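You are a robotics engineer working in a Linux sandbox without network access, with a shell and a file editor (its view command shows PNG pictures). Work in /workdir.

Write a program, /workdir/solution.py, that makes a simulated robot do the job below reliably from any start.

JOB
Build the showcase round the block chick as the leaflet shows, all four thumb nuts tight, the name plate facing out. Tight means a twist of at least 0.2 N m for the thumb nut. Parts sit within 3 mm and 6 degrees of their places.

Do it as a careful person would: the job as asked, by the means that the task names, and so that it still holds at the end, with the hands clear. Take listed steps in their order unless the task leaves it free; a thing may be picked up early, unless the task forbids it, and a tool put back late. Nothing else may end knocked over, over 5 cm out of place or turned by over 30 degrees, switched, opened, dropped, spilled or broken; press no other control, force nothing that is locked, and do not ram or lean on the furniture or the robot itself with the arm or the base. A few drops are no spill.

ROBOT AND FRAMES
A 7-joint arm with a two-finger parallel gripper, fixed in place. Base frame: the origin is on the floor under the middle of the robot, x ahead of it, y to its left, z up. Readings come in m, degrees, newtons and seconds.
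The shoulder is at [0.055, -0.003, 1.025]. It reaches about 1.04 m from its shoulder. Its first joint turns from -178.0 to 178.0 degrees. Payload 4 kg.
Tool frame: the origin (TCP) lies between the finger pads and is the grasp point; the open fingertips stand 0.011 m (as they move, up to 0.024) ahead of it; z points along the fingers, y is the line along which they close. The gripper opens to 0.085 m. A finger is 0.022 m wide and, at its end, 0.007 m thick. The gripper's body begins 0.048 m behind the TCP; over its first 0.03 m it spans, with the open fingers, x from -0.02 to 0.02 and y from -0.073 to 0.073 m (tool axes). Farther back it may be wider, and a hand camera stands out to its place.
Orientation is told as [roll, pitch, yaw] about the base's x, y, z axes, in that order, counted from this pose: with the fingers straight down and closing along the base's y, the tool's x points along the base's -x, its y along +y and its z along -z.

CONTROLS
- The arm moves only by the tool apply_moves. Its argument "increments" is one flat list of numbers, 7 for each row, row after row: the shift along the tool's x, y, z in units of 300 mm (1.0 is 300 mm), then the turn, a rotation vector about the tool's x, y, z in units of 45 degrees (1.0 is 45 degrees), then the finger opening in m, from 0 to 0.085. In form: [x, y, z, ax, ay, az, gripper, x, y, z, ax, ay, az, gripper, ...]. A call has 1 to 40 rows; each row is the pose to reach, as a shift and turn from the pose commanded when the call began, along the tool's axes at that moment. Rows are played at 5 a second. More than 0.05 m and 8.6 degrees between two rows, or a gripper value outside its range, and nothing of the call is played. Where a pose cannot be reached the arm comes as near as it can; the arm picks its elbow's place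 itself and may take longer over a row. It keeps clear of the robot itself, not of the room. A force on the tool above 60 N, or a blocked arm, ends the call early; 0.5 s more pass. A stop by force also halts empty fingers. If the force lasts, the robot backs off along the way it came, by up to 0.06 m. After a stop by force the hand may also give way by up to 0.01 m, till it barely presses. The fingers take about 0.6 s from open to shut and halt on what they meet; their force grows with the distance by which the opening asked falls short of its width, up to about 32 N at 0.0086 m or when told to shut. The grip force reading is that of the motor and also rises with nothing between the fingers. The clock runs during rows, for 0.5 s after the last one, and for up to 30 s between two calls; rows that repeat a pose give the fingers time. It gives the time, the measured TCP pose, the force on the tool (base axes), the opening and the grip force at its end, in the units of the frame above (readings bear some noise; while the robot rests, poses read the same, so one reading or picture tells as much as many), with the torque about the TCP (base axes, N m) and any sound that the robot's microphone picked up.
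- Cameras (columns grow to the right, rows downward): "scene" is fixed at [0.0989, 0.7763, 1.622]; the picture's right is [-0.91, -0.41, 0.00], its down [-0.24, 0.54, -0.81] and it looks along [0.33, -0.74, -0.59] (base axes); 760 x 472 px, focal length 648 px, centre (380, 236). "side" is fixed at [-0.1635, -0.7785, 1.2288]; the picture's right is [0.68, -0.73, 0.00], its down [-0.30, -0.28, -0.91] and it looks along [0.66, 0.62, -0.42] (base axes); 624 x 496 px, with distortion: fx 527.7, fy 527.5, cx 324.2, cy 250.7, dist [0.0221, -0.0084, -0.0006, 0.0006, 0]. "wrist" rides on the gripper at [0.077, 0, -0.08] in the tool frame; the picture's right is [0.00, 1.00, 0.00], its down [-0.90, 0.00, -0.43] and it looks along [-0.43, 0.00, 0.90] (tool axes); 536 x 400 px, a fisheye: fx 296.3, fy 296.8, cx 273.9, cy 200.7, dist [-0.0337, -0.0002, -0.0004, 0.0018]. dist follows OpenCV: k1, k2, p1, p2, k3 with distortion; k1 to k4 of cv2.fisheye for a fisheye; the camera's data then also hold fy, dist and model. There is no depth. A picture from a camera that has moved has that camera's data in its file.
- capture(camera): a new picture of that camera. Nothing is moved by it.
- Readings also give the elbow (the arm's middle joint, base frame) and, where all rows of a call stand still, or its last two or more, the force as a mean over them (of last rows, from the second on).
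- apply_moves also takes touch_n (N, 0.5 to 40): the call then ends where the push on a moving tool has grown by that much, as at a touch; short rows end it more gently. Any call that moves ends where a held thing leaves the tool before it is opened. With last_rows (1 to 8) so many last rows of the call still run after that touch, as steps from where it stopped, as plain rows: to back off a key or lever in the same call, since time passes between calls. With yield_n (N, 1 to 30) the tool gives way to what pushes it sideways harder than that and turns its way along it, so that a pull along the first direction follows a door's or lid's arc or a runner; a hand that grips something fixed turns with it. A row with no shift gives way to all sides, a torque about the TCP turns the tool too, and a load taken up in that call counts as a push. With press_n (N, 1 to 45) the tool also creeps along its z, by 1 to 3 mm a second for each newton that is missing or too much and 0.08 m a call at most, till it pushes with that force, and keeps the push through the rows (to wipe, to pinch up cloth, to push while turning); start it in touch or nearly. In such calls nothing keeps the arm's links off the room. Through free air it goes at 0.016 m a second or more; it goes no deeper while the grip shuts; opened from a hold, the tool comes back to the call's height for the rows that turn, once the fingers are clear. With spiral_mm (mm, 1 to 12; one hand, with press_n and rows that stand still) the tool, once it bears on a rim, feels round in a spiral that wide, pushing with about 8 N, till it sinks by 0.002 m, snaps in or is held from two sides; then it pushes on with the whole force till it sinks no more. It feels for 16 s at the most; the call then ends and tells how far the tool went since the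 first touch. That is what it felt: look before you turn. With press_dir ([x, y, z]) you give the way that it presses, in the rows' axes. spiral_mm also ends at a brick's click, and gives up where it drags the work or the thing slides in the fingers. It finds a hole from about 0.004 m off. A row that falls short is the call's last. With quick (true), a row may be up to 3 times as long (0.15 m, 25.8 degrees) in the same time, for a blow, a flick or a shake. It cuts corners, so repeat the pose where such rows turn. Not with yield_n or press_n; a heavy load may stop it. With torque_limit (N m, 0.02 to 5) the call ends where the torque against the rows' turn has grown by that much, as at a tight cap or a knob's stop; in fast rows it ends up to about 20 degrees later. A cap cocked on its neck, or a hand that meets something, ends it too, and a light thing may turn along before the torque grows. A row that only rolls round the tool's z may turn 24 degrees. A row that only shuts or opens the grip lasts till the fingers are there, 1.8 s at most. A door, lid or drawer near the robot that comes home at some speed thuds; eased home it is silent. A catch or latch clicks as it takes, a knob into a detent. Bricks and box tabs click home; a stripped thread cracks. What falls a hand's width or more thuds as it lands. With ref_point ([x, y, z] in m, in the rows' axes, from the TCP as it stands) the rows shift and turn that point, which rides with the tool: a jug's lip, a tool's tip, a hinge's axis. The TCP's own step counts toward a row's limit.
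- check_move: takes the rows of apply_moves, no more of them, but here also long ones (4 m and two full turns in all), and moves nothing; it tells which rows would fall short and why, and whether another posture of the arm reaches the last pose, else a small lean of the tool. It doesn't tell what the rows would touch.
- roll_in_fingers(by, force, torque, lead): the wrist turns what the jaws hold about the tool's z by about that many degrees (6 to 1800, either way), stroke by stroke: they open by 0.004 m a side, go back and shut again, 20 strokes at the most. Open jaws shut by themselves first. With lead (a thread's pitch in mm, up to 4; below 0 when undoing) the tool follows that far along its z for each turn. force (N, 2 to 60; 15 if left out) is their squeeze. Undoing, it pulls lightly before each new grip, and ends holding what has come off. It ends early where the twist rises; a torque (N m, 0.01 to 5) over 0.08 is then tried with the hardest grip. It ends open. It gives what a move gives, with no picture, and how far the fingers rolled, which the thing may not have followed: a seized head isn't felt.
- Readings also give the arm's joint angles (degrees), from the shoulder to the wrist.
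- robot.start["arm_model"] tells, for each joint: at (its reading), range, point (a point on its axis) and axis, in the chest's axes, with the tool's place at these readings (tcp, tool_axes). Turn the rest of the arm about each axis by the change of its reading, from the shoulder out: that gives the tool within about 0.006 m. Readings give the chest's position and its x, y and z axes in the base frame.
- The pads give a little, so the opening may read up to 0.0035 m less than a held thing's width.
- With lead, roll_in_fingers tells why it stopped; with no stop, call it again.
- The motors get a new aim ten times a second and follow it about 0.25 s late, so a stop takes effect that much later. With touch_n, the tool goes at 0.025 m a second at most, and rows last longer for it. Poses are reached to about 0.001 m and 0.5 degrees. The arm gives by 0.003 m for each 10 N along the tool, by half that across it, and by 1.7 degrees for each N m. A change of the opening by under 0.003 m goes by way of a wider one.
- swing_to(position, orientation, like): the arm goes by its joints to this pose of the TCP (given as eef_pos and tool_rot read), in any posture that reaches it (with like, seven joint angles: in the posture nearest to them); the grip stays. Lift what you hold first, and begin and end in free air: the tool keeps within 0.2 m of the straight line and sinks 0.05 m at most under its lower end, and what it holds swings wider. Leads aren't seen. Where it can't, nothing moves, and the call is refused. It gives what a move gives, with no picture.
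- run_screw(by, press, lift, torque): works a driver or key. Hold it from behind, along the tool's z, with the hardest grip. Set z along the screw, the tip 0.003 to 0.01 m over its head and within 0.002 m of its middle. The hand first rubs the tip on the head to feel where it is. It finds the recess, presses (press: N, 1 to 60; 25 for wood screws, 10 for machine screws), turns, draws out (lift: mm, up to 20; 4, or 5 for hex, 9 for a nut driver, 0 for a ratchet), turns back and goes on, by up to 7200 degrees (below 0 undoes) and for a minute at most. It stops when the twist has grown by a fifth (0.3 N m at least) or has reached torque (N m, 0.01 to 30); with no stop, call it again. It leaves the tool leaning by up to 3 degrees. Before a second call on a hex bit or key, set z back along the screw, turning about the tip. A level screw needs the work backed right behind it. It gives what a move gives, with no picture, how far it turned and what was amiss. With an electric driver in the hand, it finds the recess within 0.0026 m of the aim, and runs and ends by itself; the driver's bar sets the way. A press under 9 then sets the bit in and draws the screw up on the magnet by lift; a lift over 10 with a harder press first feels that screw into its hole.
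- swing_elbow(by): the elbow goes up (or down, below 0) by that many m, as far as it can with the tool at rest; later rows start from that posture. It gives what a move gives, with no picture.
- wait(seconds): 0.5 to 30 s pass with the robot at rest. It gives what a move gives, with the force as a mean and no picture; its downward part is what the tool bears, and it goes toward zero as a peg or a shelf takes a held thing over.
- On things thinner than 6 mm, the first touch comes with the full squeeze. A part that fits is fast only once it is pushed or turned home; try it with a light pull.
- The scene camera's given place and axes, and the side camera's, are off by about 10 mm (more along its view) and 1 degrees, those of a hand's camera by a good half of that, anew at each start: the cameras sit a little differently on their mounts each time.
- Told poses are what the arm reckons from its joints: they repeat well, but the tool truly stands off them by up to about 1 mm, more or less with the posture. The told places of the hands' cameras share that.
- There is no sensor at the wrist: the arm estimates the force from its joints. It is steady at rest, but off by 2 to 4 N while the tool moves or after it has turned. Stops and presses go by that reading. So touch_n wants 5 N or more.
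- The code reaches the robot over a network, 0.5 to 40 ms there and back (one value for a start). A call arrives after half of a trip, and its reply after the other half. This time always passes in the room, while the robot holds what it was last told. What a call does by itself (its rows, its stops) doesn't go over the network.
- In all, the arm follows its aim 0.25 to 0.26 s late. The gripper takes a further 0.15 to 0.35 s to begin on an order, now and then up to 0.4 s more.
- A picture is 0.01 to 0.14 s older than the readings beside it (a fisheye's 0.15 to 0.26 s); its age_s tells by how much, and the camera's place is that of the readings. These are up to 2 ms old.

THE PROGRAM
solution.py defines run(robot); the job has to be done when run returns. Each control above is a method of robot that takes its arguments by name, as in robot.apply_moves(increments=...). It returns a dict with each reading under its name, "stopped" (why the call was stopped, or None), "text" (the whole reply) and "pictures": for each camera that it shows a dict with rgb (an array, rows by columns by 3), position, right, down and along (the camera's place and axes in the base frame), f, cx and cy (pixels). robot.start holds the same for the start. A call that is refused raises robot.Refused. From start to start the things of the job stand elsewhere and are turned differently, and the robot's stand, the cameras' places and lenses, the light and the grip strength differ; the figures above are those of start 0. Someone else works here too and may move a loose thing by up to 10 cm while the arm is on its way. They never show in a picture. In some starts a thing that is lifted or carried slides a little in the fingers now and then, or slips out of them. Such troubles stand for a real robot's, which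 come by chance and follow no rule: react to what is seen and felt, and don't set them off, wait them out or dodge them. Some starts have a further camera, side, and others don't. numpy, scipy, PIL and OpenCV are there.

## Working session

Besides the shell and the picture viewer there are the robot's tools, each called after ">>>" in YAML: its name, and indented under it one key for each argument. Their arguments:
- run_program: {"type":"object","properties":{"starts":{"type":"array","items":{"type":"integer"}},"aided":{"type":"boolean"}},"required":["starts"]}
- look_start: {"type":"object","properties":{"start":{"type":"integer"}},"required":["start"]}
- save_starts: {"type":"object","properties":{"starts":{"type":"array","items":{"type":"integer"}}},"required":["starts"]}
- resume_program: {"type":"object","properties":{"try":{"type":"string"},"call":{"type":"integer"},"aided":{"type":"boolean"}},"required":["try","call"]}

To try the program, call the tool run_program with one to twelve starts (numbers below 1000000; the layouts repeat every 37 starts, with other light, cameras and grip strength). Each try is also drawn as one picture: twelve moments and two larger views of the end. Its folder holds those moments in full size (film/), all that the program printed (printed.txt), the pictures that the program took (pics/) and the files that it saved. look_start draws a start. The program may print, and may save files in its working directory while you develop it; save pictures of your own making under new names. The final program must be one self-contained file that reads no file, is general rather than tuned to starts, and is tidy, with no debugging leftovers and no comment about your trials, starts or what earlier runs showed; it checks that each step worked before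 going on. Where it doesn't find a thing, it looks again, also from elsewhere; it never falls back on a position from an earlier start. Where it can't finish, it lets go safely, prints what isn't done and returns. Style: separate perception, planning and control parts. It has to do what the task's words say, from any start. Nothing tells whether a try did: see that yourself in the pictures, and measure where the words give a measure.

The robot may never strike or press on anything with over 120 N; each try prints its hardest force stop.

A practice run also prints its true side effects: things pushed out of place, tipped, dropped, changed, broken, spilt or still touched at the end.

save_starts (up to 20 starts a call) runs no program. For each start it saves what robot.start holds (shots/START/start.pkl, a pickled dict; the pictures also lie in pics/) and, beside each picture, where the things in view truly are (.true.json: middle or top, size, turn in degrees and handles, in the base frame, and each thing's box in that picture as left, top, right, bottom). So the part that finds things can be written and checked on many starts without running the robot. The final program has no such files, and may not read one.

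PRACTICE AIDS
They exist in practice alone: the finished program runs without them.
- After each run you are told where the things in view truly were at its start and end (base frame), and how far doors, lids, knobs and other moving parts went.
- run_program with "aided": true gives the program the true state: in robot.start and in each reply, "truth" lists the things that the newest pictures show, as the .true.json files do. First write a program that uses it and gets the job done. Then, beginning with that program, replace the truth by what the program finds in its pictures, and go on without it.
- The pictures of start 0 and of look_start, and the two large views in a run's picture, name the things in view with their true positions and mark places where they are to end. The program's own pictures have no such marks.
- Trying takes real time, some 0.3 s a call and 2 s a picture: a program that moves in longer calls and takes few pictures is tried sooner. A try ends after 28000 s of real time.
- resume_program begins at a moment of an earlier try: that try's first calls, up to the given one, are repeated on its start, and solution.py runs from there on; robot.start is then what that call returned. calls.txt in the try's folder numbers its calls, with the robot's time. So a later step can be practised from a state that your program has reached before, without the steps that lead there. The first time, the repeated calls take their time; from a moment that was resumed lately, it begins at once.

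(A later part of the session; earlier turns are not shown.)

```bash
cd /workdir && cat src/40_planning*
```

```text
# ======================================================================== planning

SHOULDER = np.array([0.06, 0.0, 1.0248])
UPPER_ARM, FOREARM, WRIST_TO_TCP = 0.4208, 0.3145, 0.3095
NEAREST, FARTHEST = 0.255, 0.729  # the wrist's distance from the shoulder
DOWN = about("y", 180)
STAND_OFF = 0.06
HEADROOM = 0.015
LEAFLET_FOOT, LEAFLET_SLOPE = 0.185, 60  # the space behind the tray in which the leaflet may stand
LEANS = (0, 10, -10, 20, -20, 30, -30, 40, -40)
ALL_ROUND, SQUARE = range(0, 360, 15), range(0, 360, 90)
NOTHING = np.zeros((0, 3))


def tool_pose(position, heading, lean=0):
    """The hand points down, with its camera opposite to the heading; it leans away from the camera's side."""
    return upright(position, heading) @ DOWN @ about("y", lean)


def wrist_of(tool):
    return backed(tool, WRIST_TO_TCP)[:3, 3] - SHOULDER


def azimuth_of(tool):
    x, y, _ = wrist_of(tool)
    return np.degrees(np.arctan2(y, x))


def roll_of(tool):
    """About the angle that the last joint has at this pose."""
    return wrap(yaw_of(tool) - azimuth_of(tool) + 180)


def in_reach(tool):
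    wrist = wrist_of(tool)
    span, azimuth = np.linalg.norm(wrist), np.arctan2(wrist[1], wrist[0])
    if not NEAREST < span < FARTHEST:
        return False
    rise = np.arcsin(wrist[2] / span) - np.arccos((span ** 2 + FOREARM ** 2 - UPPER_ARM ** 2) / (2 * span * FOREARM))
    forearm = np.array([np.cos(rise) * np.cos(azimuth), np.cos(rise) * np.sin(azimuth), np.sin(rise)])
    return forearm @ tool[:3, 2] > np.cos(np.radians(114))


def reaching(tool, pivot):
    """The pose, tilted about a point of the tool frame as far as it takes to bring a far wrist into reach."""
    tilted = tool
    for _ in range(6):
        excess = np.linalg.norm(wrist_of(tilted)) - FARTHEST
        if excess < 0:
            break
        frame = upright(carry(tool, pivot), azimuth_of(tilted))
        tilted = frame @ about("y", -min(2.5, np.degrees((excess + 0.3 * MM) / WRIST_TO_TCP))) @ inverse(frame) @ tilted
    return tilted


def stand_off(tool):
    return reaching(backed(tool, STAND_OFF), np.zeros(3))


def viewpoint(target, heading, lean, height):
    """A pose in reach from which the camera looks at the target, or as near to it as can be."""
    for pull in np.arange(0, 0.3, 0.01):
        tool = tool_pose(target, heading, lean)
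        sight = tool[:3, :3] @ CAMERA_AXIS
        tool = shifted(tool, sight * height / sight[2] - tool[:3, :3] @ CAMERA_PLACE)
        outward = wrist_of(tool) * (1, 1, 0)
        tool = shifted(tool, -pull * outward / np.linalg.norm(outward))
        excess = roll_of(tool) - np.clip(roll_of(tool), -155, 155)
        if in_reach(tool) and abs(excess) < 5:
            break
        heading -= excess
    return tool


def steps(start, goal, length=0.045, angle=8.0):
    count = int(np.ceil(max(distance(start, goal) / length, np.linalg.norm(turn_between(start, goal)) / angle, 1e-6)))
    return [blend(start, goal, (k + 1) / count) for k in range(count)]


def swung(frame, angle, centre):
    """The pose turned about the vertical through a point."""
    return upright(centre, angle) @ shifted(frame, -centre)


class Grip:
    """How a shape may be held: the width between the pads, and the choices, the best first, of the fingertips' height
    over its underside, the hand's heading, its lean about the closing line, and its offset sideways (mm, degrees)."""

    def __init__(self, shape, width, tips, headings, leans=LEANS, offsets=(0,)):
        self.shape, self.width, self.headings = shape, width * MM, headings
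        self.released = min(WIDEST, self.width + 12 * MM)
        self.styles = sorted(
            ((1 if shape in (PANE, PLATE) else 8) * rank + 0.06 * abs(lean) + 0.15 * abs(offset) + 0.15 * (18 - play),
             min(WIDEST, self.width + play * MM), height * MM, lean, offset * MM)
            for rank, height in enumerate(tips) for lean in leans for offset in offsets for play in (18, 9))

    def grasp(self, heading, tips, lean, offset):
        """The tool's pose in the part's frame."""
        depth = np.clip((self.shape.height - tips) / 2, 8 * MM, 18 * MM)
        height = tips + FINGER_HALF_WIDTH * abs(np.sin(np.radians(lean))) + depth * np.cos(np.radians(lean))
        return backed(about("z", heading) @ tool_pose((offset, 0, height), 0, lean), tip_lead(self.width) - depth)


GRIPS = {grip.shape: grip for grip in (
    Grip(BASE, 8, [25], SQUARE, (0,)),
    Grip(BEARING, 41, [2.5, 8.2], ALL_ROUND, offsets=(0, 5, -5)),
    Grip(TURNTABLE, 45.5, [8.2], ALL_ROUND, LEANS[:7]),
    Grip(CHICK, 24.5, [35.5], (90, 270)),
    Grip(POST, 22, [66], SQUARE),
    Grip(PANE, 4, [67, 52], (0, 180), LEANS[:5]),
    Grip(LID, 33, [15], SQUARE, (0, 10, 20)),
    Grip(NUT, 26.4, [3, 8.2], ALL_ROUND, offsets=(0, 4, -4, 7, -7)),
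    Grip(PLATE, 72, [11, 17], (90,), range(0, -31, -5), (0, -4, -7)))}


class Seat:
    """A part's place on the base (mm, degrees), how far over it the part begins to enter, and the things that guide it."""

    def __init__(self, place, depth, guides=(), yaw=0):
        self.local, self.depth = upright(np.array(place) * MM, yaw), depth * MM
        self.guides = [(shape, pose(np.array(at) * MM)) for shape, at in guides]


ROD_TIPS = [(ROD_TIP, (x, y, ROD_TOP)) for x, y in ROD_PLACES]
POSTS = [(POST, (x, y, 18)) for x, y in ROD_PLACES]
LEAFLET = [
    (BEARING, [Seat((0, 0, 21.5), 19.5)]),
    (TURNTABLE, [Seat((0, 0, 32), 9.5)]),
    (CHICK, [Seat((0, 0, 50), 8.5, [(TURNTABLE, (0, 0, 32))])]),
    (POST, [Seat(POSTS[k][1], 116, [ROD_TIPS[k]]) for k in range(4)]),
    (PANE, [Seat((*np.add(ROD_PLACES[k], ROD_PLACES[k - 1]) / 2, 22), 96, [POSTS[k], POSTS[k - 1]], 90 * (k + 1)) for k in range(4)]),
    (LID, [Seat((0, 0, 118), 16, ROD_TIPS)]),
    (NUT, [Seat((*ROD_PLACES[k], 132), 1.7, [ROD_TIPS[k]]) for k in range(4)]),
    (PLATE, [Seat((0, SLOT_Y, 18), 8, [(SLOT, (0, 0, 0))])])]


class Room:
    """Where the hand can be among the given things."""

    def __init__(self, scene, things):
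        self.scene = scene
        self.points = np.vstack([carry(thing.pose, thing.shape.skin) for thing in things if not thing.held])
        self.ceiling = max(self.points[:, 2].max(), scene.tray.position[2] + ROD_TOP * MM) + HEADROOM
        self.costs, self.patches = {}, {}

    def over(self, tool, load=NOTHING):
        """The pose, raised till the hand and its load (points in the tool frame) pass over everything."""
        lowest = carry(tool, np.vstack([hand_corners(0, 0).reshape(-1, 3), load]))[:, 2].min()
        return reaching(raised(tool, max(0, self.ceiling - lowest)), foot_of(load))

    def near(self, position):
        cell = tuple(np.round(position[:2] / 0.04))
        if cell not in self.patches:
            self.patches[cell] = self.points[np.linalg.norm(self.points[:, :2] - np.multiply(cell, 0.04), axis=1) < 0.21]
        return self.patches[cell]

    def crowding(self, tool, opening, width):
        """0 with ample room round the hand; infinite where it would touch something."""
        corners = carry(tool, hand_corners(opening, width))
        heights = (corners[..., 2] - self.scene.ground(corners)).min(1)
        if heights.min() < MM:
            return np.inf
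        points = self.near(tool[:3, 3])
        points = carry(inverse(tool), points[points[:, 2] > corners[..., 2].min() - MM])
        points[:, 1] = abs(points[:, 1])
        points = points[(abs(points[:, 0] - 0.025) < 0.095) & (points[:, 1] < 0.09) & (points[:, 2] < 0.031)]
        gaps = []
        for bounds in hand_boxes(opening, width):
            gaps.append(np.sqrt(np.sum((points - np.clip(points, bounds[::2], bounds[1::2])) ** 2, 1).min(initial=1)))
            if gaps[-1] < (MM if len(gaps) <= 2 else 2 * MM):
                return np.inf
        fingers, body = min(gaps[:2]), min(*gaps[2:], *heights[2:])
        _, behind, height = carry(inverse(self.scene.tray.pose), corners[3:].reshape(-1, 3)).T
        intrusion = np.max(behind - LEAFLET_FOOT - height / np.tan(np.radians(LEAFLET_SLOPE)))
        return 4 * (ramp(fingers, 7 * MM, MM) ** 2 + ramp(body, 16 * MM, 2 * MM) ** 2 + (max(0, intrusion + 0.01) / 0.03) ** 2)

    def cost(self, tool, opening, width, load, rise=0.025):
        """The cost of taking or leaving a load at this pose, which it has to move straight to from a height of rise."""
        key = (np.round(tool, 5) + 0.0).tobytes(), opening
        if key not in self.costs:
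            cost = self.crowding(tool, opening, width) if in_reach(tool) else np.inf
            if cost < np.inf:
                entry = reaching(raised(tool, rise), foot_of(load))
                cost += 1.5 * np.linalg.norm(turn_between(tool, entry)) + ramp(abs(roll_of(tool)), 145, 180)
                cost += 0 if in_reach(entry) and in_reach(self.over(tool, load)) else np.inf
            self.costs[key] = cost
        return self.costs[key]

    def route(self, start, roll, goal, load):
        """Rows up from the start, across over everything, and down to the goal; roll is the last joint's angle."""
        if np.linalg.norm(goal[:2, 3] - start[:2, 3]) < 5 * MM and np.linalg.norm(turn_between(start, goal)) < 5:
            return steps(start, goal, 0.02)
        first, last = self.over(start, load), self.over(goal, load)
        turn = roll_of(goal) - roll + wrap(azimuth_of(goal) - azimuth_of(start))
        turn += wrap(yaw_of(goal) - yaw_of(start) - turn)
        unturned = swung(last, -turn, last[:3, 3])
        angle = np.hypot(turn, np.linalg.norm(turn_between(first, unturned)))
        count = int(max(distance(first, last) / 0.044, angle / 8)) + 1
        across = [blend(first, unturned, (k + 1) / count) for k in range(count)]
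        across = [self.over(swung(tool, turn * (k + 1) / count, tool[:3, 3]), load) for k, tool in enumerate(across)]
        up = steps(start, first) + [first] if distance(start, first) > MM else []
        return up + across + ([last] + steps(last, goal) if distance(last, goal) > MM else [])

    def free_spots(self, part):
        """Places on the mat where the part can stand with room all round, the nearest first."""
        u, v = np.meshgrid(*(np.arange(-half + 45, half - 44, 15) * MM for half in TRAY_HALF))
        spots = carry(self.scene.tray.pose, np.stack([u.ravel(), v.ravel(), 0 * u.ravel()], 1))
        room = cKDTree(self.points[:, :2]).query(spots[:, :2])[0] - part.shape.radius
        worth = np.minimum(room, 0.05) - 0.05 * np.linalg.norm(spots - part.position, axis=1)
        return [spots[k] for k in np.argsort(-worth) if room[k] > 0.01 and in_reach(tool_pose(spots[k] + 0.03 * UP, 0))][:3]


def load_of(shape, grasp):
    """The corners of a held shape, in the tool frame."""
    return carry(inverse(grasp), shape.corners)


def foot_of(load):
    """The middle of the load's farthest end, in the tool frame."""
    return load[load[:, 2] > load[:, 2].mean()].mean(0) if len(load) else np.zeros(3)


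def footing(scene, part):
    """The pose by which a part is grasped: a flat round one is taken as lying on the ground, square to the tray."""
    if part.shape in (NUT, BEARING):
        return upright([*part.middle[:2], scene.ground(part.middle)], yaw_of(scene.tray.pose))
    return part.pose


def turns_of(shape):
    """The turns about its upright axis that leave a part the same."""
    return [about("z", angle) for angle in range(0, 360, 360 if shape is PLATE else shape.repeat or 15)]


def best_placing(room, grip, grasp, targets, roll):
    """Of the targets, rows (pose, rise), the cheapest to leave the part at: its cost, its number and the turn."""
    load, best = load_of(grip.shape, grasp), (np.inf, None, None)
    for number, (place, rise) in enumerate(targets):
        for turn in turns_of(grip.shape):
            tool = place @ turn @ grasp
            cost = room.cost(tool, grip.released, grip.width, load, rise) + abs(roll_of(tool) - roll) / 300
            if grip.shape is NUT and rise:
                cost += abs(roll_of(tool) - 140) / 100
            if grip.shape is PLATE and rise:
                cost += max(room.crowding(raised(tool, beside_lid), grip.width, grip.width) for beside_lid in (0.07, 0.08))
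            if cost < best[0]:
                best = cost, number, turn
    return best


def best_grasp(room, part, targets, roll, plain=False):
    """The cheapest way to take the part to one of the targets: its cost, the grasp and the opening."""
    grip, place, best = GRIPS[part.shape], footing(room.scene, part), (np.inf, None, None)
    for price, opening, tips, lean, offset in grip.styles:
        if price >= best[0] or (plain and (lean or tips > grip.styles[0][2])):
            continue
        options, unturned = [], grip.grasp(0, tips, lean, offset)
        for heading in grip.headings:
            grasp = about("z", heading) @ unturned
            cost = room.cost(place @ grasp, opening, grip.width, load_of(part.shape, grasp))
            if cost < best[0]:
                roll_there = roll_of(place @ grasp)
                cost += price + abs(roll_there - roll) / 300 + 0.02 * tilt_of(place @ grasp @ DOWN)
                options.append((cost, roll_there, grasp))
        for cost, roll_there, grasp in sorted(options, key=lambda option: option[0])[:3]:
            if cost < best[0]:
                cost += best_placing(room, grip, grasp, targets, roll_there)[0]
                best = min(best, (cost, grasp, opening), key=lambda option: option[0])
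    return best


def spot_targets(room, part):
    yaws = range(0, 360, 45) if part.shape.repeat else [0]
    return [(upright(spot, yaw_of(room.scene.tray.pose) + yaw), 0) for spot in room.free_spots(part) for yaw in yaws]


def finished_case(base):
    return [Part(BASE, base)] + [Part(shape, base @ seat.local) for shape, seats in LEAFLET[3:7] for seat in seats]


def gap_to_base(base, thing):
    """How far a thing stays from the outline of the base at this pose."""
    points, outline = carry(inverse(base) @ thing.pose, thing.shape.skin)[:, :2], BASE.solids[0]
    return np.min(np.max(np.maximum(outline[0:4:2] - points, points - outline[1:4:2]), 1))


def best_base_place(scene):
    """Where to slide the base, by 4 cm at most, so that all rods are in reach and the hand can get at the name plate.

    Gives the pose and the small parts that lie in the way.
    """
    base, plate, options = scene.base, scene.all(PLATE)[0], []
    gaps = {thing: gap_to_base(base.pose, thing) for thing in scene.without(base)}
    gaps = {thing: min(gap - MM, 14 * MM) for thing, gap in gaps.items() if gap < 0.06}
    for length, angle in [(0, 0)] + [(length, angle) for length in (20, 29, 38) for angle in range(0, 360, 20)]:
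        place = shifted(base.pose, carry(about("z", yaw_of(scene.tray.pose) + angle), [length * MM, 0, 0]))
        in_the_way = [thing for thing, gap in gaps.items() if gap_to_base(place, thing) < gap]
        if all(thing.shape in (NUT, BEARING, CHICK) for thing in in_the_way):
            span = max(np.linalg.norm(wrist_of(tool_pose(carry(place, np.array([x, y, 165]) * MM), 0))) for x, y in ROD_PLACES)
            cost = 1.5 * len(in_the_way) + (0.5 + length / 60) * (length > 0) + (max(0, span - 0.69) / 0.016) ** 2
            options.append((cost, place, in_the_way))
    slot, best = dict(LEAFLET)[PLATE][0], (np.inf, base.pose, [])
    for cost, place, in_the_way in sorted(options, key=lambda option: option[0]):
        if cost + 3.3 < best[0]:
            room = Room(scene, [scene.tray, *scene.holders, *finished_case(place)])
            cost += min(50, best_grasp(room, plate, [(place @ slot.local, slot.depth)], 0)[0])
            best = min(best, (cost, place, in_the_way), key=lambda option: option[0])
    return best[1:]
```

```bash
cd /workdir && cat src/50_control* src/60_job*
```

```text
# ======================================================================== control

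class Setback(Exception):
    """A step went wrong in a way that another try may mend."""


class Slip(Setback):
    """The part has left the fingers."""


class Arm:
    """The robot's controls in terms of poses. It knows the part that it holds, and notices when that is gone."""

    def __init__(self, robot):
        self.robot, self.grip = robot, WIDEST
        self.part, self.in_hand, self.held_width = None, np.eye(4), 0
        self.take(robot.start)

    def take(self, reply, aim=None):
        self.reply, self.opening = reply, reply["opening"]
        self.tool = pose(reply["eef_pos"], Rotation.from_euler("xyz", reply["tool_rot"], degrees=True).as_matrix()) @ DOWN
        arrived = aim is not None and not reply["stopped"] and distance(aim, self.tool) < 2.5 * MM
        self.command = blend(aim, self.tool, 0.5) if arrived else self.tool
        if self.part:
            self.part.pose = self.tool @ self.in_hand
            if self.opening < max(self.held_width - 3 * MM, self.held_width / 2):
                self.let_be()
                raise Slip("it slipped out of the fingers")

    @property
    def load(self):
        return load_of(self.part.shape, inverse(self.in_hand)) if self.part else NOTHING

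    @property
    def roll(self):
        roll, joint = roll_of(self.tool), self.reply["joint angles"][6]
        return roll - 360 * np.sign(roll) if abs(roll) > 120 and roll * joint < 0 else roll

    def send(self, rows, aim, **options):
        """Plays rows of a shift, a turn and an opening; False if something stopped them."""
        increments = [float(value) for shift, turn, grip in rows for value in (*np.divide(shift, 0.3), *np.divide(turn, 45), grip)]
        self.take(self.robot.apply_moves(increments=increments, **options), aim)
        return not self.reply["stopped"]

    def play(self, poses, **options):
        """Goes through the poses; False if something stopped it."""
        while poses:
            turns = [turn_between(self.command, place) for place in poses[:40]]
            count = next((k for k, turn in enumerate(turns) if k and np.linalg.norm(turn) > 170), len(turns))
            rows = [(carry(inverse(self.command), place[:3, 3]), turn, self.grip) for place, turn in zip(poses[:count], turns)]
            if not self.send(rows, poses[count - 1], **options):
                return False
            poses = poses[count:]
        return True

    def line(self, start, goal, length):
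        foot = foot_of(self.load)
        return [reaching(place, foot) for place in steps(start, goal, length, 4)]

    def move(self, goal, length=0.02):
        """A short straight move through free air."""
        rows = self.line(self.command, goal, length)
        if not self.play(rows + rows[-1:]):
            raise Setback("the hand was stopped")

    def feel(self, goal, length, force):
        """A straight move that ends at a touch; False if it did."""
        return self.play(self.line(self.command, goal, length), touch_n=force)

    def travel(self, room, goal, grip=None):
        """Goes over everything to the goal, first drawing a held part gently up."""
        self.grip = self.grip if grip is None else grip
        start, rows = self.command, []
        if self.part and room.over(start, self.load)[2, 3] > start[2, 3] + 0.03:
            rows = self.line(start, raised(start, 0.03), 0.01)
            start = rows[-1]
        if not self.play(rows + room.route(start, self.roll, goal, self.load) + [goal]):
            raise Setback("the hand was stopped on its way")
        if distance(self.tool, goal) > 5 * MM or np.linalg.norm(turn_between(self.tool, goal)) > 3:
            self.swing(room, goal)

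    def swing(self, room, goal):
        """Reaches a goal that the arm's present posture fell short of."""
        self.move(room.over(self.tool, self.load))
        over = reaching(raised(room.over(goal, self.load), 0.05), foot_of(self.load))
        angles = Rotation.from_matrix((over @ DOWN)[:3, :3]).as_euler("xyz", degrees=True)
        self.take(self.robot.swing_to(position=over[:3, 3].tolist(), orientation=angles.tolist()))
        self.move(room.over(goal, self.load))
        self.move(goal)

        self.grip = opening
        self.send([((0, 0, 0), (0, 0, 0), opening)], self.command)

    def spin(self, angle, sink=0.0, regrip=None, **options):
        """Rolls about the tool's own axis; with regrip, the fingers open that wide for it, and then shut again."""
        count = int(np.ceil(abs(angle) / 23))
        rows = [((0, 0, sink), (0, 0, angle * k / count), regrip or self.grip) for k in range(count + 1)]
        if regrip:
            rows = [((0, 0, 0), (0, 0, 0), regrip), *rows, (*rows[-1][:2], self.grip)]
        return self.send(rows if sink or regrip else rows[1:], backed(self.command, -sink) @ about("z", angle), **options)

    def seek(self):
        """Presses the held part down while feeling round for the opening."""
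        self.send([((0, 0, 0), (0, 0, 0), self.grip)] * 2, None, press_n=9, spiral_mm=3, press_dir=(-self.command[2, :3]).tolist())

    def hold(self, part, in_hand):
        self.part, self.in_hand, self.held_width, part.held = part, in_hand, self.opening, True
        part.pose = self.tool @ in_hand

    def look_at_load(self, view):
        """Notes how the picture shows the held part to sit; False if it can't be made out."""
        place = see_in_hand(self.part, view, self.tool)
        if place is not None:
            self.part.pose, self.in_hand = place, inverse(self.tool) @ place
        return place is not None

    def load_has_turned(self, view, others):
        place = see_in_hand(self.part, view, self.tool, others)
        return place is not None and np.linalg.norm(turn_between(self.part.pose, place)[:2]) > 4

    def let_be(self):
        if self.part:
            self.part.held, self.part = False, None

    def release(self, opening):
        """Opens, and draws the fingers back."""
        self.let_be()
        self.set_grip(opening)
        self.move(backed(self.command, STAND_OFF))

    def look(self, camera):
        return View(self.robot.capture(camera="wrist")["pictures"]["wrist"], camera, self.opening)


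# ======================================================================== the job

# Where the camera looks in the tray's frame (m), the hand's heading against the tray, and its lean.
SURVEY = [(-0.24, 0, 0, 15), (0.08, -0.03, 0, -15), (0.3, 0, -10, 10), (0.3, -0.04, -90, 15), (0.1, -0.04, -90, 15),
          (-0.1, -0.04, -90, 10), (-0.3, -0.04, -90, 15), (-0.28, 0, -160, 5), (-0.04, 0, -180, -15), (0.2, 0, -180, 20)]
# Where a part that stands on the rim of its seat is tried next (mm).
PROBES = [(0, 0), (0, 0), (1.1, 0), (0, 1.1), (-1.1, 0), (0, -1.1), (1.3, 1.3), (-1.3, -1.3), (-1.3, 1.3), (1.3, -1.3)]
TRIES = 8
THREAD_PITCH = 1.0 * MM
FREE_TURN = 1950  # how far a nut surely runs before it meets the lid
STROKE = 276
JAMMED, TIGHT = 0.9, 0.35  # N m
NUT_TRAVEL = 5.5 * MM


class Unfinished(Exception):
    """The job can't go on."""


class Builder:
    def __init__(self, robot):
        self.robot, self.arm = robot, Arm(robot)
        self.scene = Scene(rough_tray(robot.start["pictures"]["scene"]))
        self.planned, self.done = [], []
        self.lost, self.just_found, self.setbacks = [], None, 0
        self.taken_from = self.taken_as = np.eye(4)

    def room(self, but=None):
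        return Room(self.scene, self.scene.without(but))

    def spots(self, part):
        return spot_targets(Room(self.scene, self.scene.without(part) + self.planned), part)

    def look(self):
        return self.arm.look(self.scene.camera)

    # ---------------------------------------------------------------- finding things

    def view_from(self, target, heading, lean, height):
        goal = viewpoint(target, heading, lean, height)
        room = self.room()
        self.arm.travel(room, room.over(goal, self.arm.load), None if self.arm.part else WIDEST)
        return self.look()

    def views_round(self, target, height):
        heading, turn = yaw_of(self.arm.tool), -np.sign(self.arm.roll + 0.1)
        return (self.view_from(target, heading + turn * angle, lean, height) for angle, lean in ((0, 20), (45, -5), (90, 10)))

    def tour(self, shift=0.0):
        tray = self.scene.tray.pose
        stations = [(carry(tray, (u + shift, v + shift, 0)), yaw_of(tray) + heading, lean, 0.31) for u, v, heading, lean in SURVEY]
        ends = [abs(roll_of(viewpoint(*stations[k])) - self.arm.roll) for k in (0, -1)]
        return [self.view_from(*station) for station in stations[::1 if ends[0] < ends[1] else -1]]

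    def survey(self):
        scene = self.scene
        for shift in (0, 0.03, -0.03):
            views = self.tour(shift)
            if not scene.calibrated:
                scene.calibrate(views)
            if scene.calibrated:
                first_sight = not scene.parts
                scene.take_stock(views)
                if first_sight:
                    scene.recalibrate(views)
                if not scene.missing():
                    return scene.add_holders()
        raise Unfinished("not found: " + ", ".join(shape.name for shape in scene.missing()))

    def search(self, part):
        """Finds a part anew: round the place where it was last seen, then all over the tray."""
        scene = self.scene
        near = list(self.views_round(np.array([*part.position[:2], scene.tray.position[2]]), 0.33 if part.riders else 0.27))
        if not scene.find_again(part, near) and not any(scene.find_again(part, self.tour(shift)) for shift in (0, 0.03)):
            raise Unfinished(f"the {part.shape.name} can't be found")
        self.just_found = part

    def seen_in(self, seat, shape):
        """The pose at which pictures show a part in its seat: from where the hand is, else from other sides."""
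        scene = self.scene
        for view in chain([self.look()], self.views_round(carry(scene.base.pose, seat.local[:3, 3]), 0.24)):
            scene.confirm(scene.base, view)
            place = scene.sight(shape, seat.local, view)
            if place is not None:
                return place
        raise Setback("it isn't in its place")

    # ---------------------------------------------------------------- taking and leaving a part

    def grasp(self, part, grasp, opening):
        """Brings the fingers round the part, where a last picture shows it, and shuts them on it."""
        arm, scene, width = self.arm, self.scene, GRIPS[part.shape].width
        if grasp is None:
            raise Setback("there is no room to grasp it")
        arm.travel(self.room(), stand_off(footing(scene, part) @ grasp), opening)
        view = self.look()
        if not scene.confirm(part, view) and part is not self.just_found:
            raise Setback("it isn't where it was")
        if part.shape is PLATE and lettering(part, view) < 0.08:
            scene.plate_back = -scene.plate_back
            raise Setback("its lettering isn't on this side")
        self.just_found, goal = None, footing(scene, part) @ grasp
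        arm.move(backed(goal, STAND_OFF - 0.015))
        if not any(arm.feel(goal, 0.005, 8) or distance(arm.tool, goal) < 1.5 * MM for _ in range(2)):
            arm.move(backed(arm.command, STAND_OFF))
            raise Setback("something is in the fingers' way")
        arm.set_grip(0.0)
        if not max(width - 4 * MM, width / 2) < arm.opening < width + 3 * MM:
            arm.release(opening)
            raise Setback("the fingers didn't shut on it")
        miss = inverse(arm.tool) @ goal
        arm.hold(part, pose(miss[:3, 3] * (1, 0, 1)) @ about("y", turn_between(arm.tool, goal)[1]) @ inverse(grasp))
        self.taken_from, self.taken_as = part.pose, arm.in_hand

    def placing(self, part, targets):
        return best_placing(self.room(part), GRIPS[part.shape], inverse(self.arm.in_hand), targets, self.arm.roll)

    def set_down(self):
        """Puts the held part back where it came from if it needs its rack or much room, else on a free spot."""
        arm, part, place = self.arm, self.arm.part, self.taken_from
        if part.shape not in (PANE, PLATE, LID):
            targets = self.spots(part)
            _, number, turn = self.placing(part, targets)
            place = place if turn is None else targets[number][0] @ turn
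        arm.travel(self.room(part), raised(place, 0.035) @ inverse(arm.in_hand))
        arm.look_at_load(self.look())
        self.sink(place, -1.5 * MM, 3 * MM, 6, 4 * MM)
        arm.release(GRIPS[part.shape].released)
        part.pose = place

    def relocate(self, part):
        self.grasp(part, *best_grasp(self.room(part), part, self.spots(part), self.arm.roll)[1:])
        self.set_down()

    def fetch(self, part, seat):
        """Takes the part for its seat; a small one that lies awkwardly is first moved to a free spot."""
        scene = self.scene
        for _ in range(3):
            target = [(scene.base.pose @ seat.local, seat.depth + 5 * MM)]
            cost, grasp, opening = best_grasp(self.room(part), part, target, self.arm.roll, plain=part.shape is NUT)
            steady = tilt_of(part.pose) < 4 and not scene.on_rim(part)
            if part.shape not in (NUT, BEARING, CHICK) or (steady and cost < 6):
                return self.grasp(part, grasp, opening)
            self.relocate(part)
        raise Setback("there is no room to grasp it")

    # ---------------------------------------------------------------- putting a part in

    def aim(self, part, seat, turn):
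        """Looks at the held part and at its seat from close by, and gives the seat's pose."""
        arm, scene, room = self.arm, self.scene, self.room(part)
        tool = raised(scene.base.pose @ seat.local @ turn, seat.depth + 0.04) @ inverse(arm.in_hand)
        if part.shape is not PLATE:
            tool = room.over(shifted(tool, carry(about("z", yaw_of(tool)), (0.03, 0, 0))), arm.load)
        arm.travel(room, tool)
        view = self.look()
        if not arm.look_at_load(view) and self.setbacks < 2:
            raise Setback("it can't be made out in the fingers")
        slid = distance(arm.in_hand, self.taken_as) > (2.5 if part.shape is NUT else 12) * MM
        if slid or np.linalg.norm(turn_between(arm.in_hand, self.taken_as)) > 8:
            raise Setback("it has slid in the fingers")
        place = scene.locate(seat, view)
        if place is None:
            self.lost.append(scene.base)
            raise Setback("its seat isn't where it was")
        return place @ turn

    def sink(self, place, level, step, force, enough):
        """Lowers the held part along the upright axis of a pose to a level over it; gives the height that it reached.

        After a touch it pushes again, till it is down far enough or that gains nothing.
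        """
        arm, part = self.arm, self.arm.part

        def height():
            return carry(inverse(place), part.position)[2]

        for push in range(6):
            before = height()
            levels = np.linspace(before, level, 2 + int(abs(before - level) / step))[1:]
            rows = [reaching(place @ pose(each * UP) @ inverse(arm.in_hand), foot_of(arm.load)) for each in levels]
            if arm.play(rows, touch_n=force) or height() < enough or (push and before - height() < MM):
                break
        return height()

    def lower(self, part, place, depth):
        """Lowers the held part into its seat; False if it stands on something or is turned in the fingers by that."""
        arm, home = self.arm, 30 * MM if part.shape in (POST, PANE) else min(8 * MM, 0.55 * depth)

        def turned():
            return part.shape in (POST, PANE, LID) and arm.load_has_turned(self.look(), self.scene.without(part))

        if part.shape in (POST, PANE):
            if self.sink(place, depth - 7 * MM, 2 * MM, 6, depth - 5 * MM) > depth - 4 * MM or turned():
                return False
            self.sink(place, -2 * MM, 4 * MM, 10, 3 * MM)
        elif self.sink(place, -2 * MM, 2 * MM, 6 if part.shape in (NUT, LID) else 8, min(2 * MM, home)) > home and part.shape is PLATE:
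            arm.seek()
        return part.position[2] - place[2, 3] < home and not turned()

    def insert(self, part, seat):
        """Puts the held part into its seat, trying round about where it doesn't go in at once."""
        arm = self.arm
        turn = self.placing(part, [(self.scene.base.pose @ seat.local, seat.depth + 5 * MM)])[2]
        if turn is None:
            raise Setback("it can't be put in as it is held")
        for probe in PROBES:
            place = self.aim(part, seat, turn) @ pose((*np.multiply(probe, MM), 0))
            margin = 26 * MM if part.shape is PANE else 8 * MM
            entry = reaching(place @ pose((seat.depth + margin) * UP) @ inverse(arm.in_hand), foot_of(arm.load))
            arm.travel(self.room(part), entry)
            if self.lower(part, place, seat.depth):
                return
            if part.shape is NUT:
                self.turn_nut(part, -20, 0)  # frees a thread that has caught
            arm.move(reaching(raised(arm.command, entry[2, 3] - arm.command[2, 3]), foot_of(arm.load)), 0.01)
        raise Setback("it doesn't go in")

    # ---------------------------------------------------------------- the nuts

    def turn_nut(self, nut, angle, press):
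        """Turns the held nut clockwise about its own axis, pressed down a little."""
        start = self.arm.command
        self.arm.play([raised(swung(start, -each, nut.position), -press - THREAD_PITCH * each / 360)
                       for each in np.linspace(0, angle, int(abs(angle) / 8) + 2)], torque_limit=JAMMED)

    def run_down(self, place, turned):
        """Spins the nut down its rod with a light grip, in long strokes."""
        arm, grip = self.arm, GRIPS[NUT]
        tool = raised(place, -THREAD_PITCH * turned / 360) @ grip.grasp(0, 3.5 * MM, 0, 0)
        tool = swung(tool, STROKE / 2 - roll_of(tool), place[:3, 3])
        arm.travel(self.room(), reaching(raised(tool, 0.015), np.zeros(3)), grip.released)
        if not arm.feel(tool, 0.005, 8) and distance(arm.tool, tool) > 2 * MM:
            raise Setback("something is in the fingers' way")
        arm.set_grip(grip.width - 5 * MM)
        while True:
            if abs(arm.opening - grip.width) > 3 * MM:
                raise Unfinished("a nut isn't on its rod")
            stroke = min(STROKE, FREE_TURN - turned)
            free = arm.spin(stroke, torque_limit=JAMMED)
            turned += stroke
            stroke = min(STROKE, FREE_TURN - turned)
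            if not free or stroke < 90:
                return
            arm.spin(-stroke, THREAD_PITCH * stroke / 360, regrip=grip.width + 8 * MM)

    def tighten(self):
        """Turns the nut between the fingers till it has stopped them twice in a row."""
        arm, stops = self.arm, 0
        for _ in range(8):
            arm.take(self.robot.roll_in_fingers(by=60 if stops else 360, force=15, torque=TIGHT, lead=THREAD_PITCH / MM))
            stops = stops + 1 if "twist" in (arm.reply["stopped"] or "") else 0
            if stops == 2:
                return True
        return False

    def screw(self, seat, place, turned):
        try:
            self.run_down(place, turned)
            if self.tighten():
                self.done.append(seat)
        finally:
            self.arm.release(GRIPS[NUT].released)

    # ---------------------------------------------------------------- the steps

    def persist(self, part, action):
        """Tries an action on a part till it works. After a setback it empties the hand and looks for what is lost."""
        for self.setbacks in range(TRIES):
            try:
                if self.arm.part:
                    self.set_down()
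                while self.lost:
                    self.search(self.lost[-1])
                    self.lost.pop()
                return action()
            except (Setback, self.robot.Refused) as setback:
                print(f"{part.shape.name}: {setback}; trying again")
                if part in self.scene.parts and part not in self.lost:
                    self.lost.insert(0, part)
        raise Unfinished(f"the {part.shape.name} went wrong {TRIES} times")

    def make_room(self):
        """Slides the base to where all of the job is in reach, after moving small parts that would be in the way."""
        scene = self.scene
        place, in_the_way = best_base_place(scene)
        case = finished_case(place)
        for nut in scene.all(NUT):
            room = Room(scene, [scene.tray, *scene.holders, *scene.all(PLATE), *case])
            later = 0 if nut in in_the_way else best_grasp(room, nut, spot_targets(room, nut), 0)[0]
            if later > 5 and best_grasp(self.room(nut), nut, self.spots(nut), 0)[0] < later - 2:
                in_the_way.append(nut)
        self.planned = case[:1]
        for part in in_the_way:
            self.persist(part, lambda: self.relocate(part))
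        self.planned, origin = [], scene.base.pose
        if distance(place, origin) > 5 * MM:
            self.persist(scene.base, lambda: self.slide_base(origin, place))

    def slide_base(self, origin, place):
        """Slides the base by its pin, unless it is no longer where the move was planned from."""
        base, arm, grip = self.scene.base, self.arm, GRIPS[BASE]
        if distance(base.pose, origin) > 5 * MM:
            return
        room, grasps = self.room(base), [grip.grasp(heading, *grip.styles[0][2:]) for heading in grip.headings]
        costs = [room.cost(base.pose @ grasp, 0.03, grip.width, NOTHING) + abs(roll_of(base.pose @ grasp) - arm.roll) / 300
                 for grasp in grasps]
        self.grasp(base, grasps[np.argmin(costs)], 0.03)
        arm.feel(shifted(arm.command, (place[:3, 3] - base.position) * (1, 1, 0)), 0.004, 20)
        arm.release(0.04)
        self.search(base)

    def mount(self, part, seat):
        """Takes a part to its seat, leaves it there, and sees that it is in."""
        arm, scene, turned = self.arm, self.scene, 0
        self.fetch(part, seat)
        try:
            self.insert(part, seat)
            if part.shape is NUT:
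                turned = np.clip(arm.roll + STROKE / 2, 120, STROKE)
                self.turn_nut(part, turned, MM)
        except Slip:
            if np.linalg.norm((scene.base.pose @ seat.local)[:2, 3] - part.position[:2]) > 0.04:
                raise
        arm.release(GRIPS[part.shape].released)
        place = self.seen_in(seat, part.shape)
        scene.parts.remove(part)
        scene.base.riders.append((part.shape, raised(seat.local, -NUT_TRAVEL if part.shape is NUT else 0)))
        return place, turned

    def build(self):
        self.survey()
        self.make_room()
        for shape, seats in LEAFLET:
            for seat in sorted(seats, key=lambda seat: -np.linalg.norm(carry(self.scene.base.pose, seat.local[:3, 3]) - SHOULDER)):
                part = min(self.scene.all(shape), key=lambda part: np.linalg.norm(part.position - SHOULDER))
                place, turned = self.persist(part, lambda: self.mount(part, seat))
                if shape is NUT:
                    self.persist(part, lambda: self.screw(seat, place, turned))
                else:
                    self.done.append(seat)

    def withdraw(self):
        """Sets a part that is still held down, and takes the hand clear of the work."""
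        arm = self.arm
        if arm.part:
            self.set_down()
        arm.move(reaching(raised(self.room().over(arm.command), 0.06), np.zeros(3)))


def run(robot):
    builder = Builder(robot)
    try:
        builder.build()
    except (Unfinished, Setback, robot.Refused) as trouble:
        print(f"Stopped: {trouble}.")
    try:
        builder.withdraw()
    except (Setback, robot.Refused) as trouble:
        print(f"The hand couldn't withdraw: {trouble}.")
    undone = [shape.name for shape, seats in LEAFLET for seat in seats if seat not in builder.done]
    print(f"Not in place or not tight: {', '.join(undone)}." if undone else "The showcase is built.")
```

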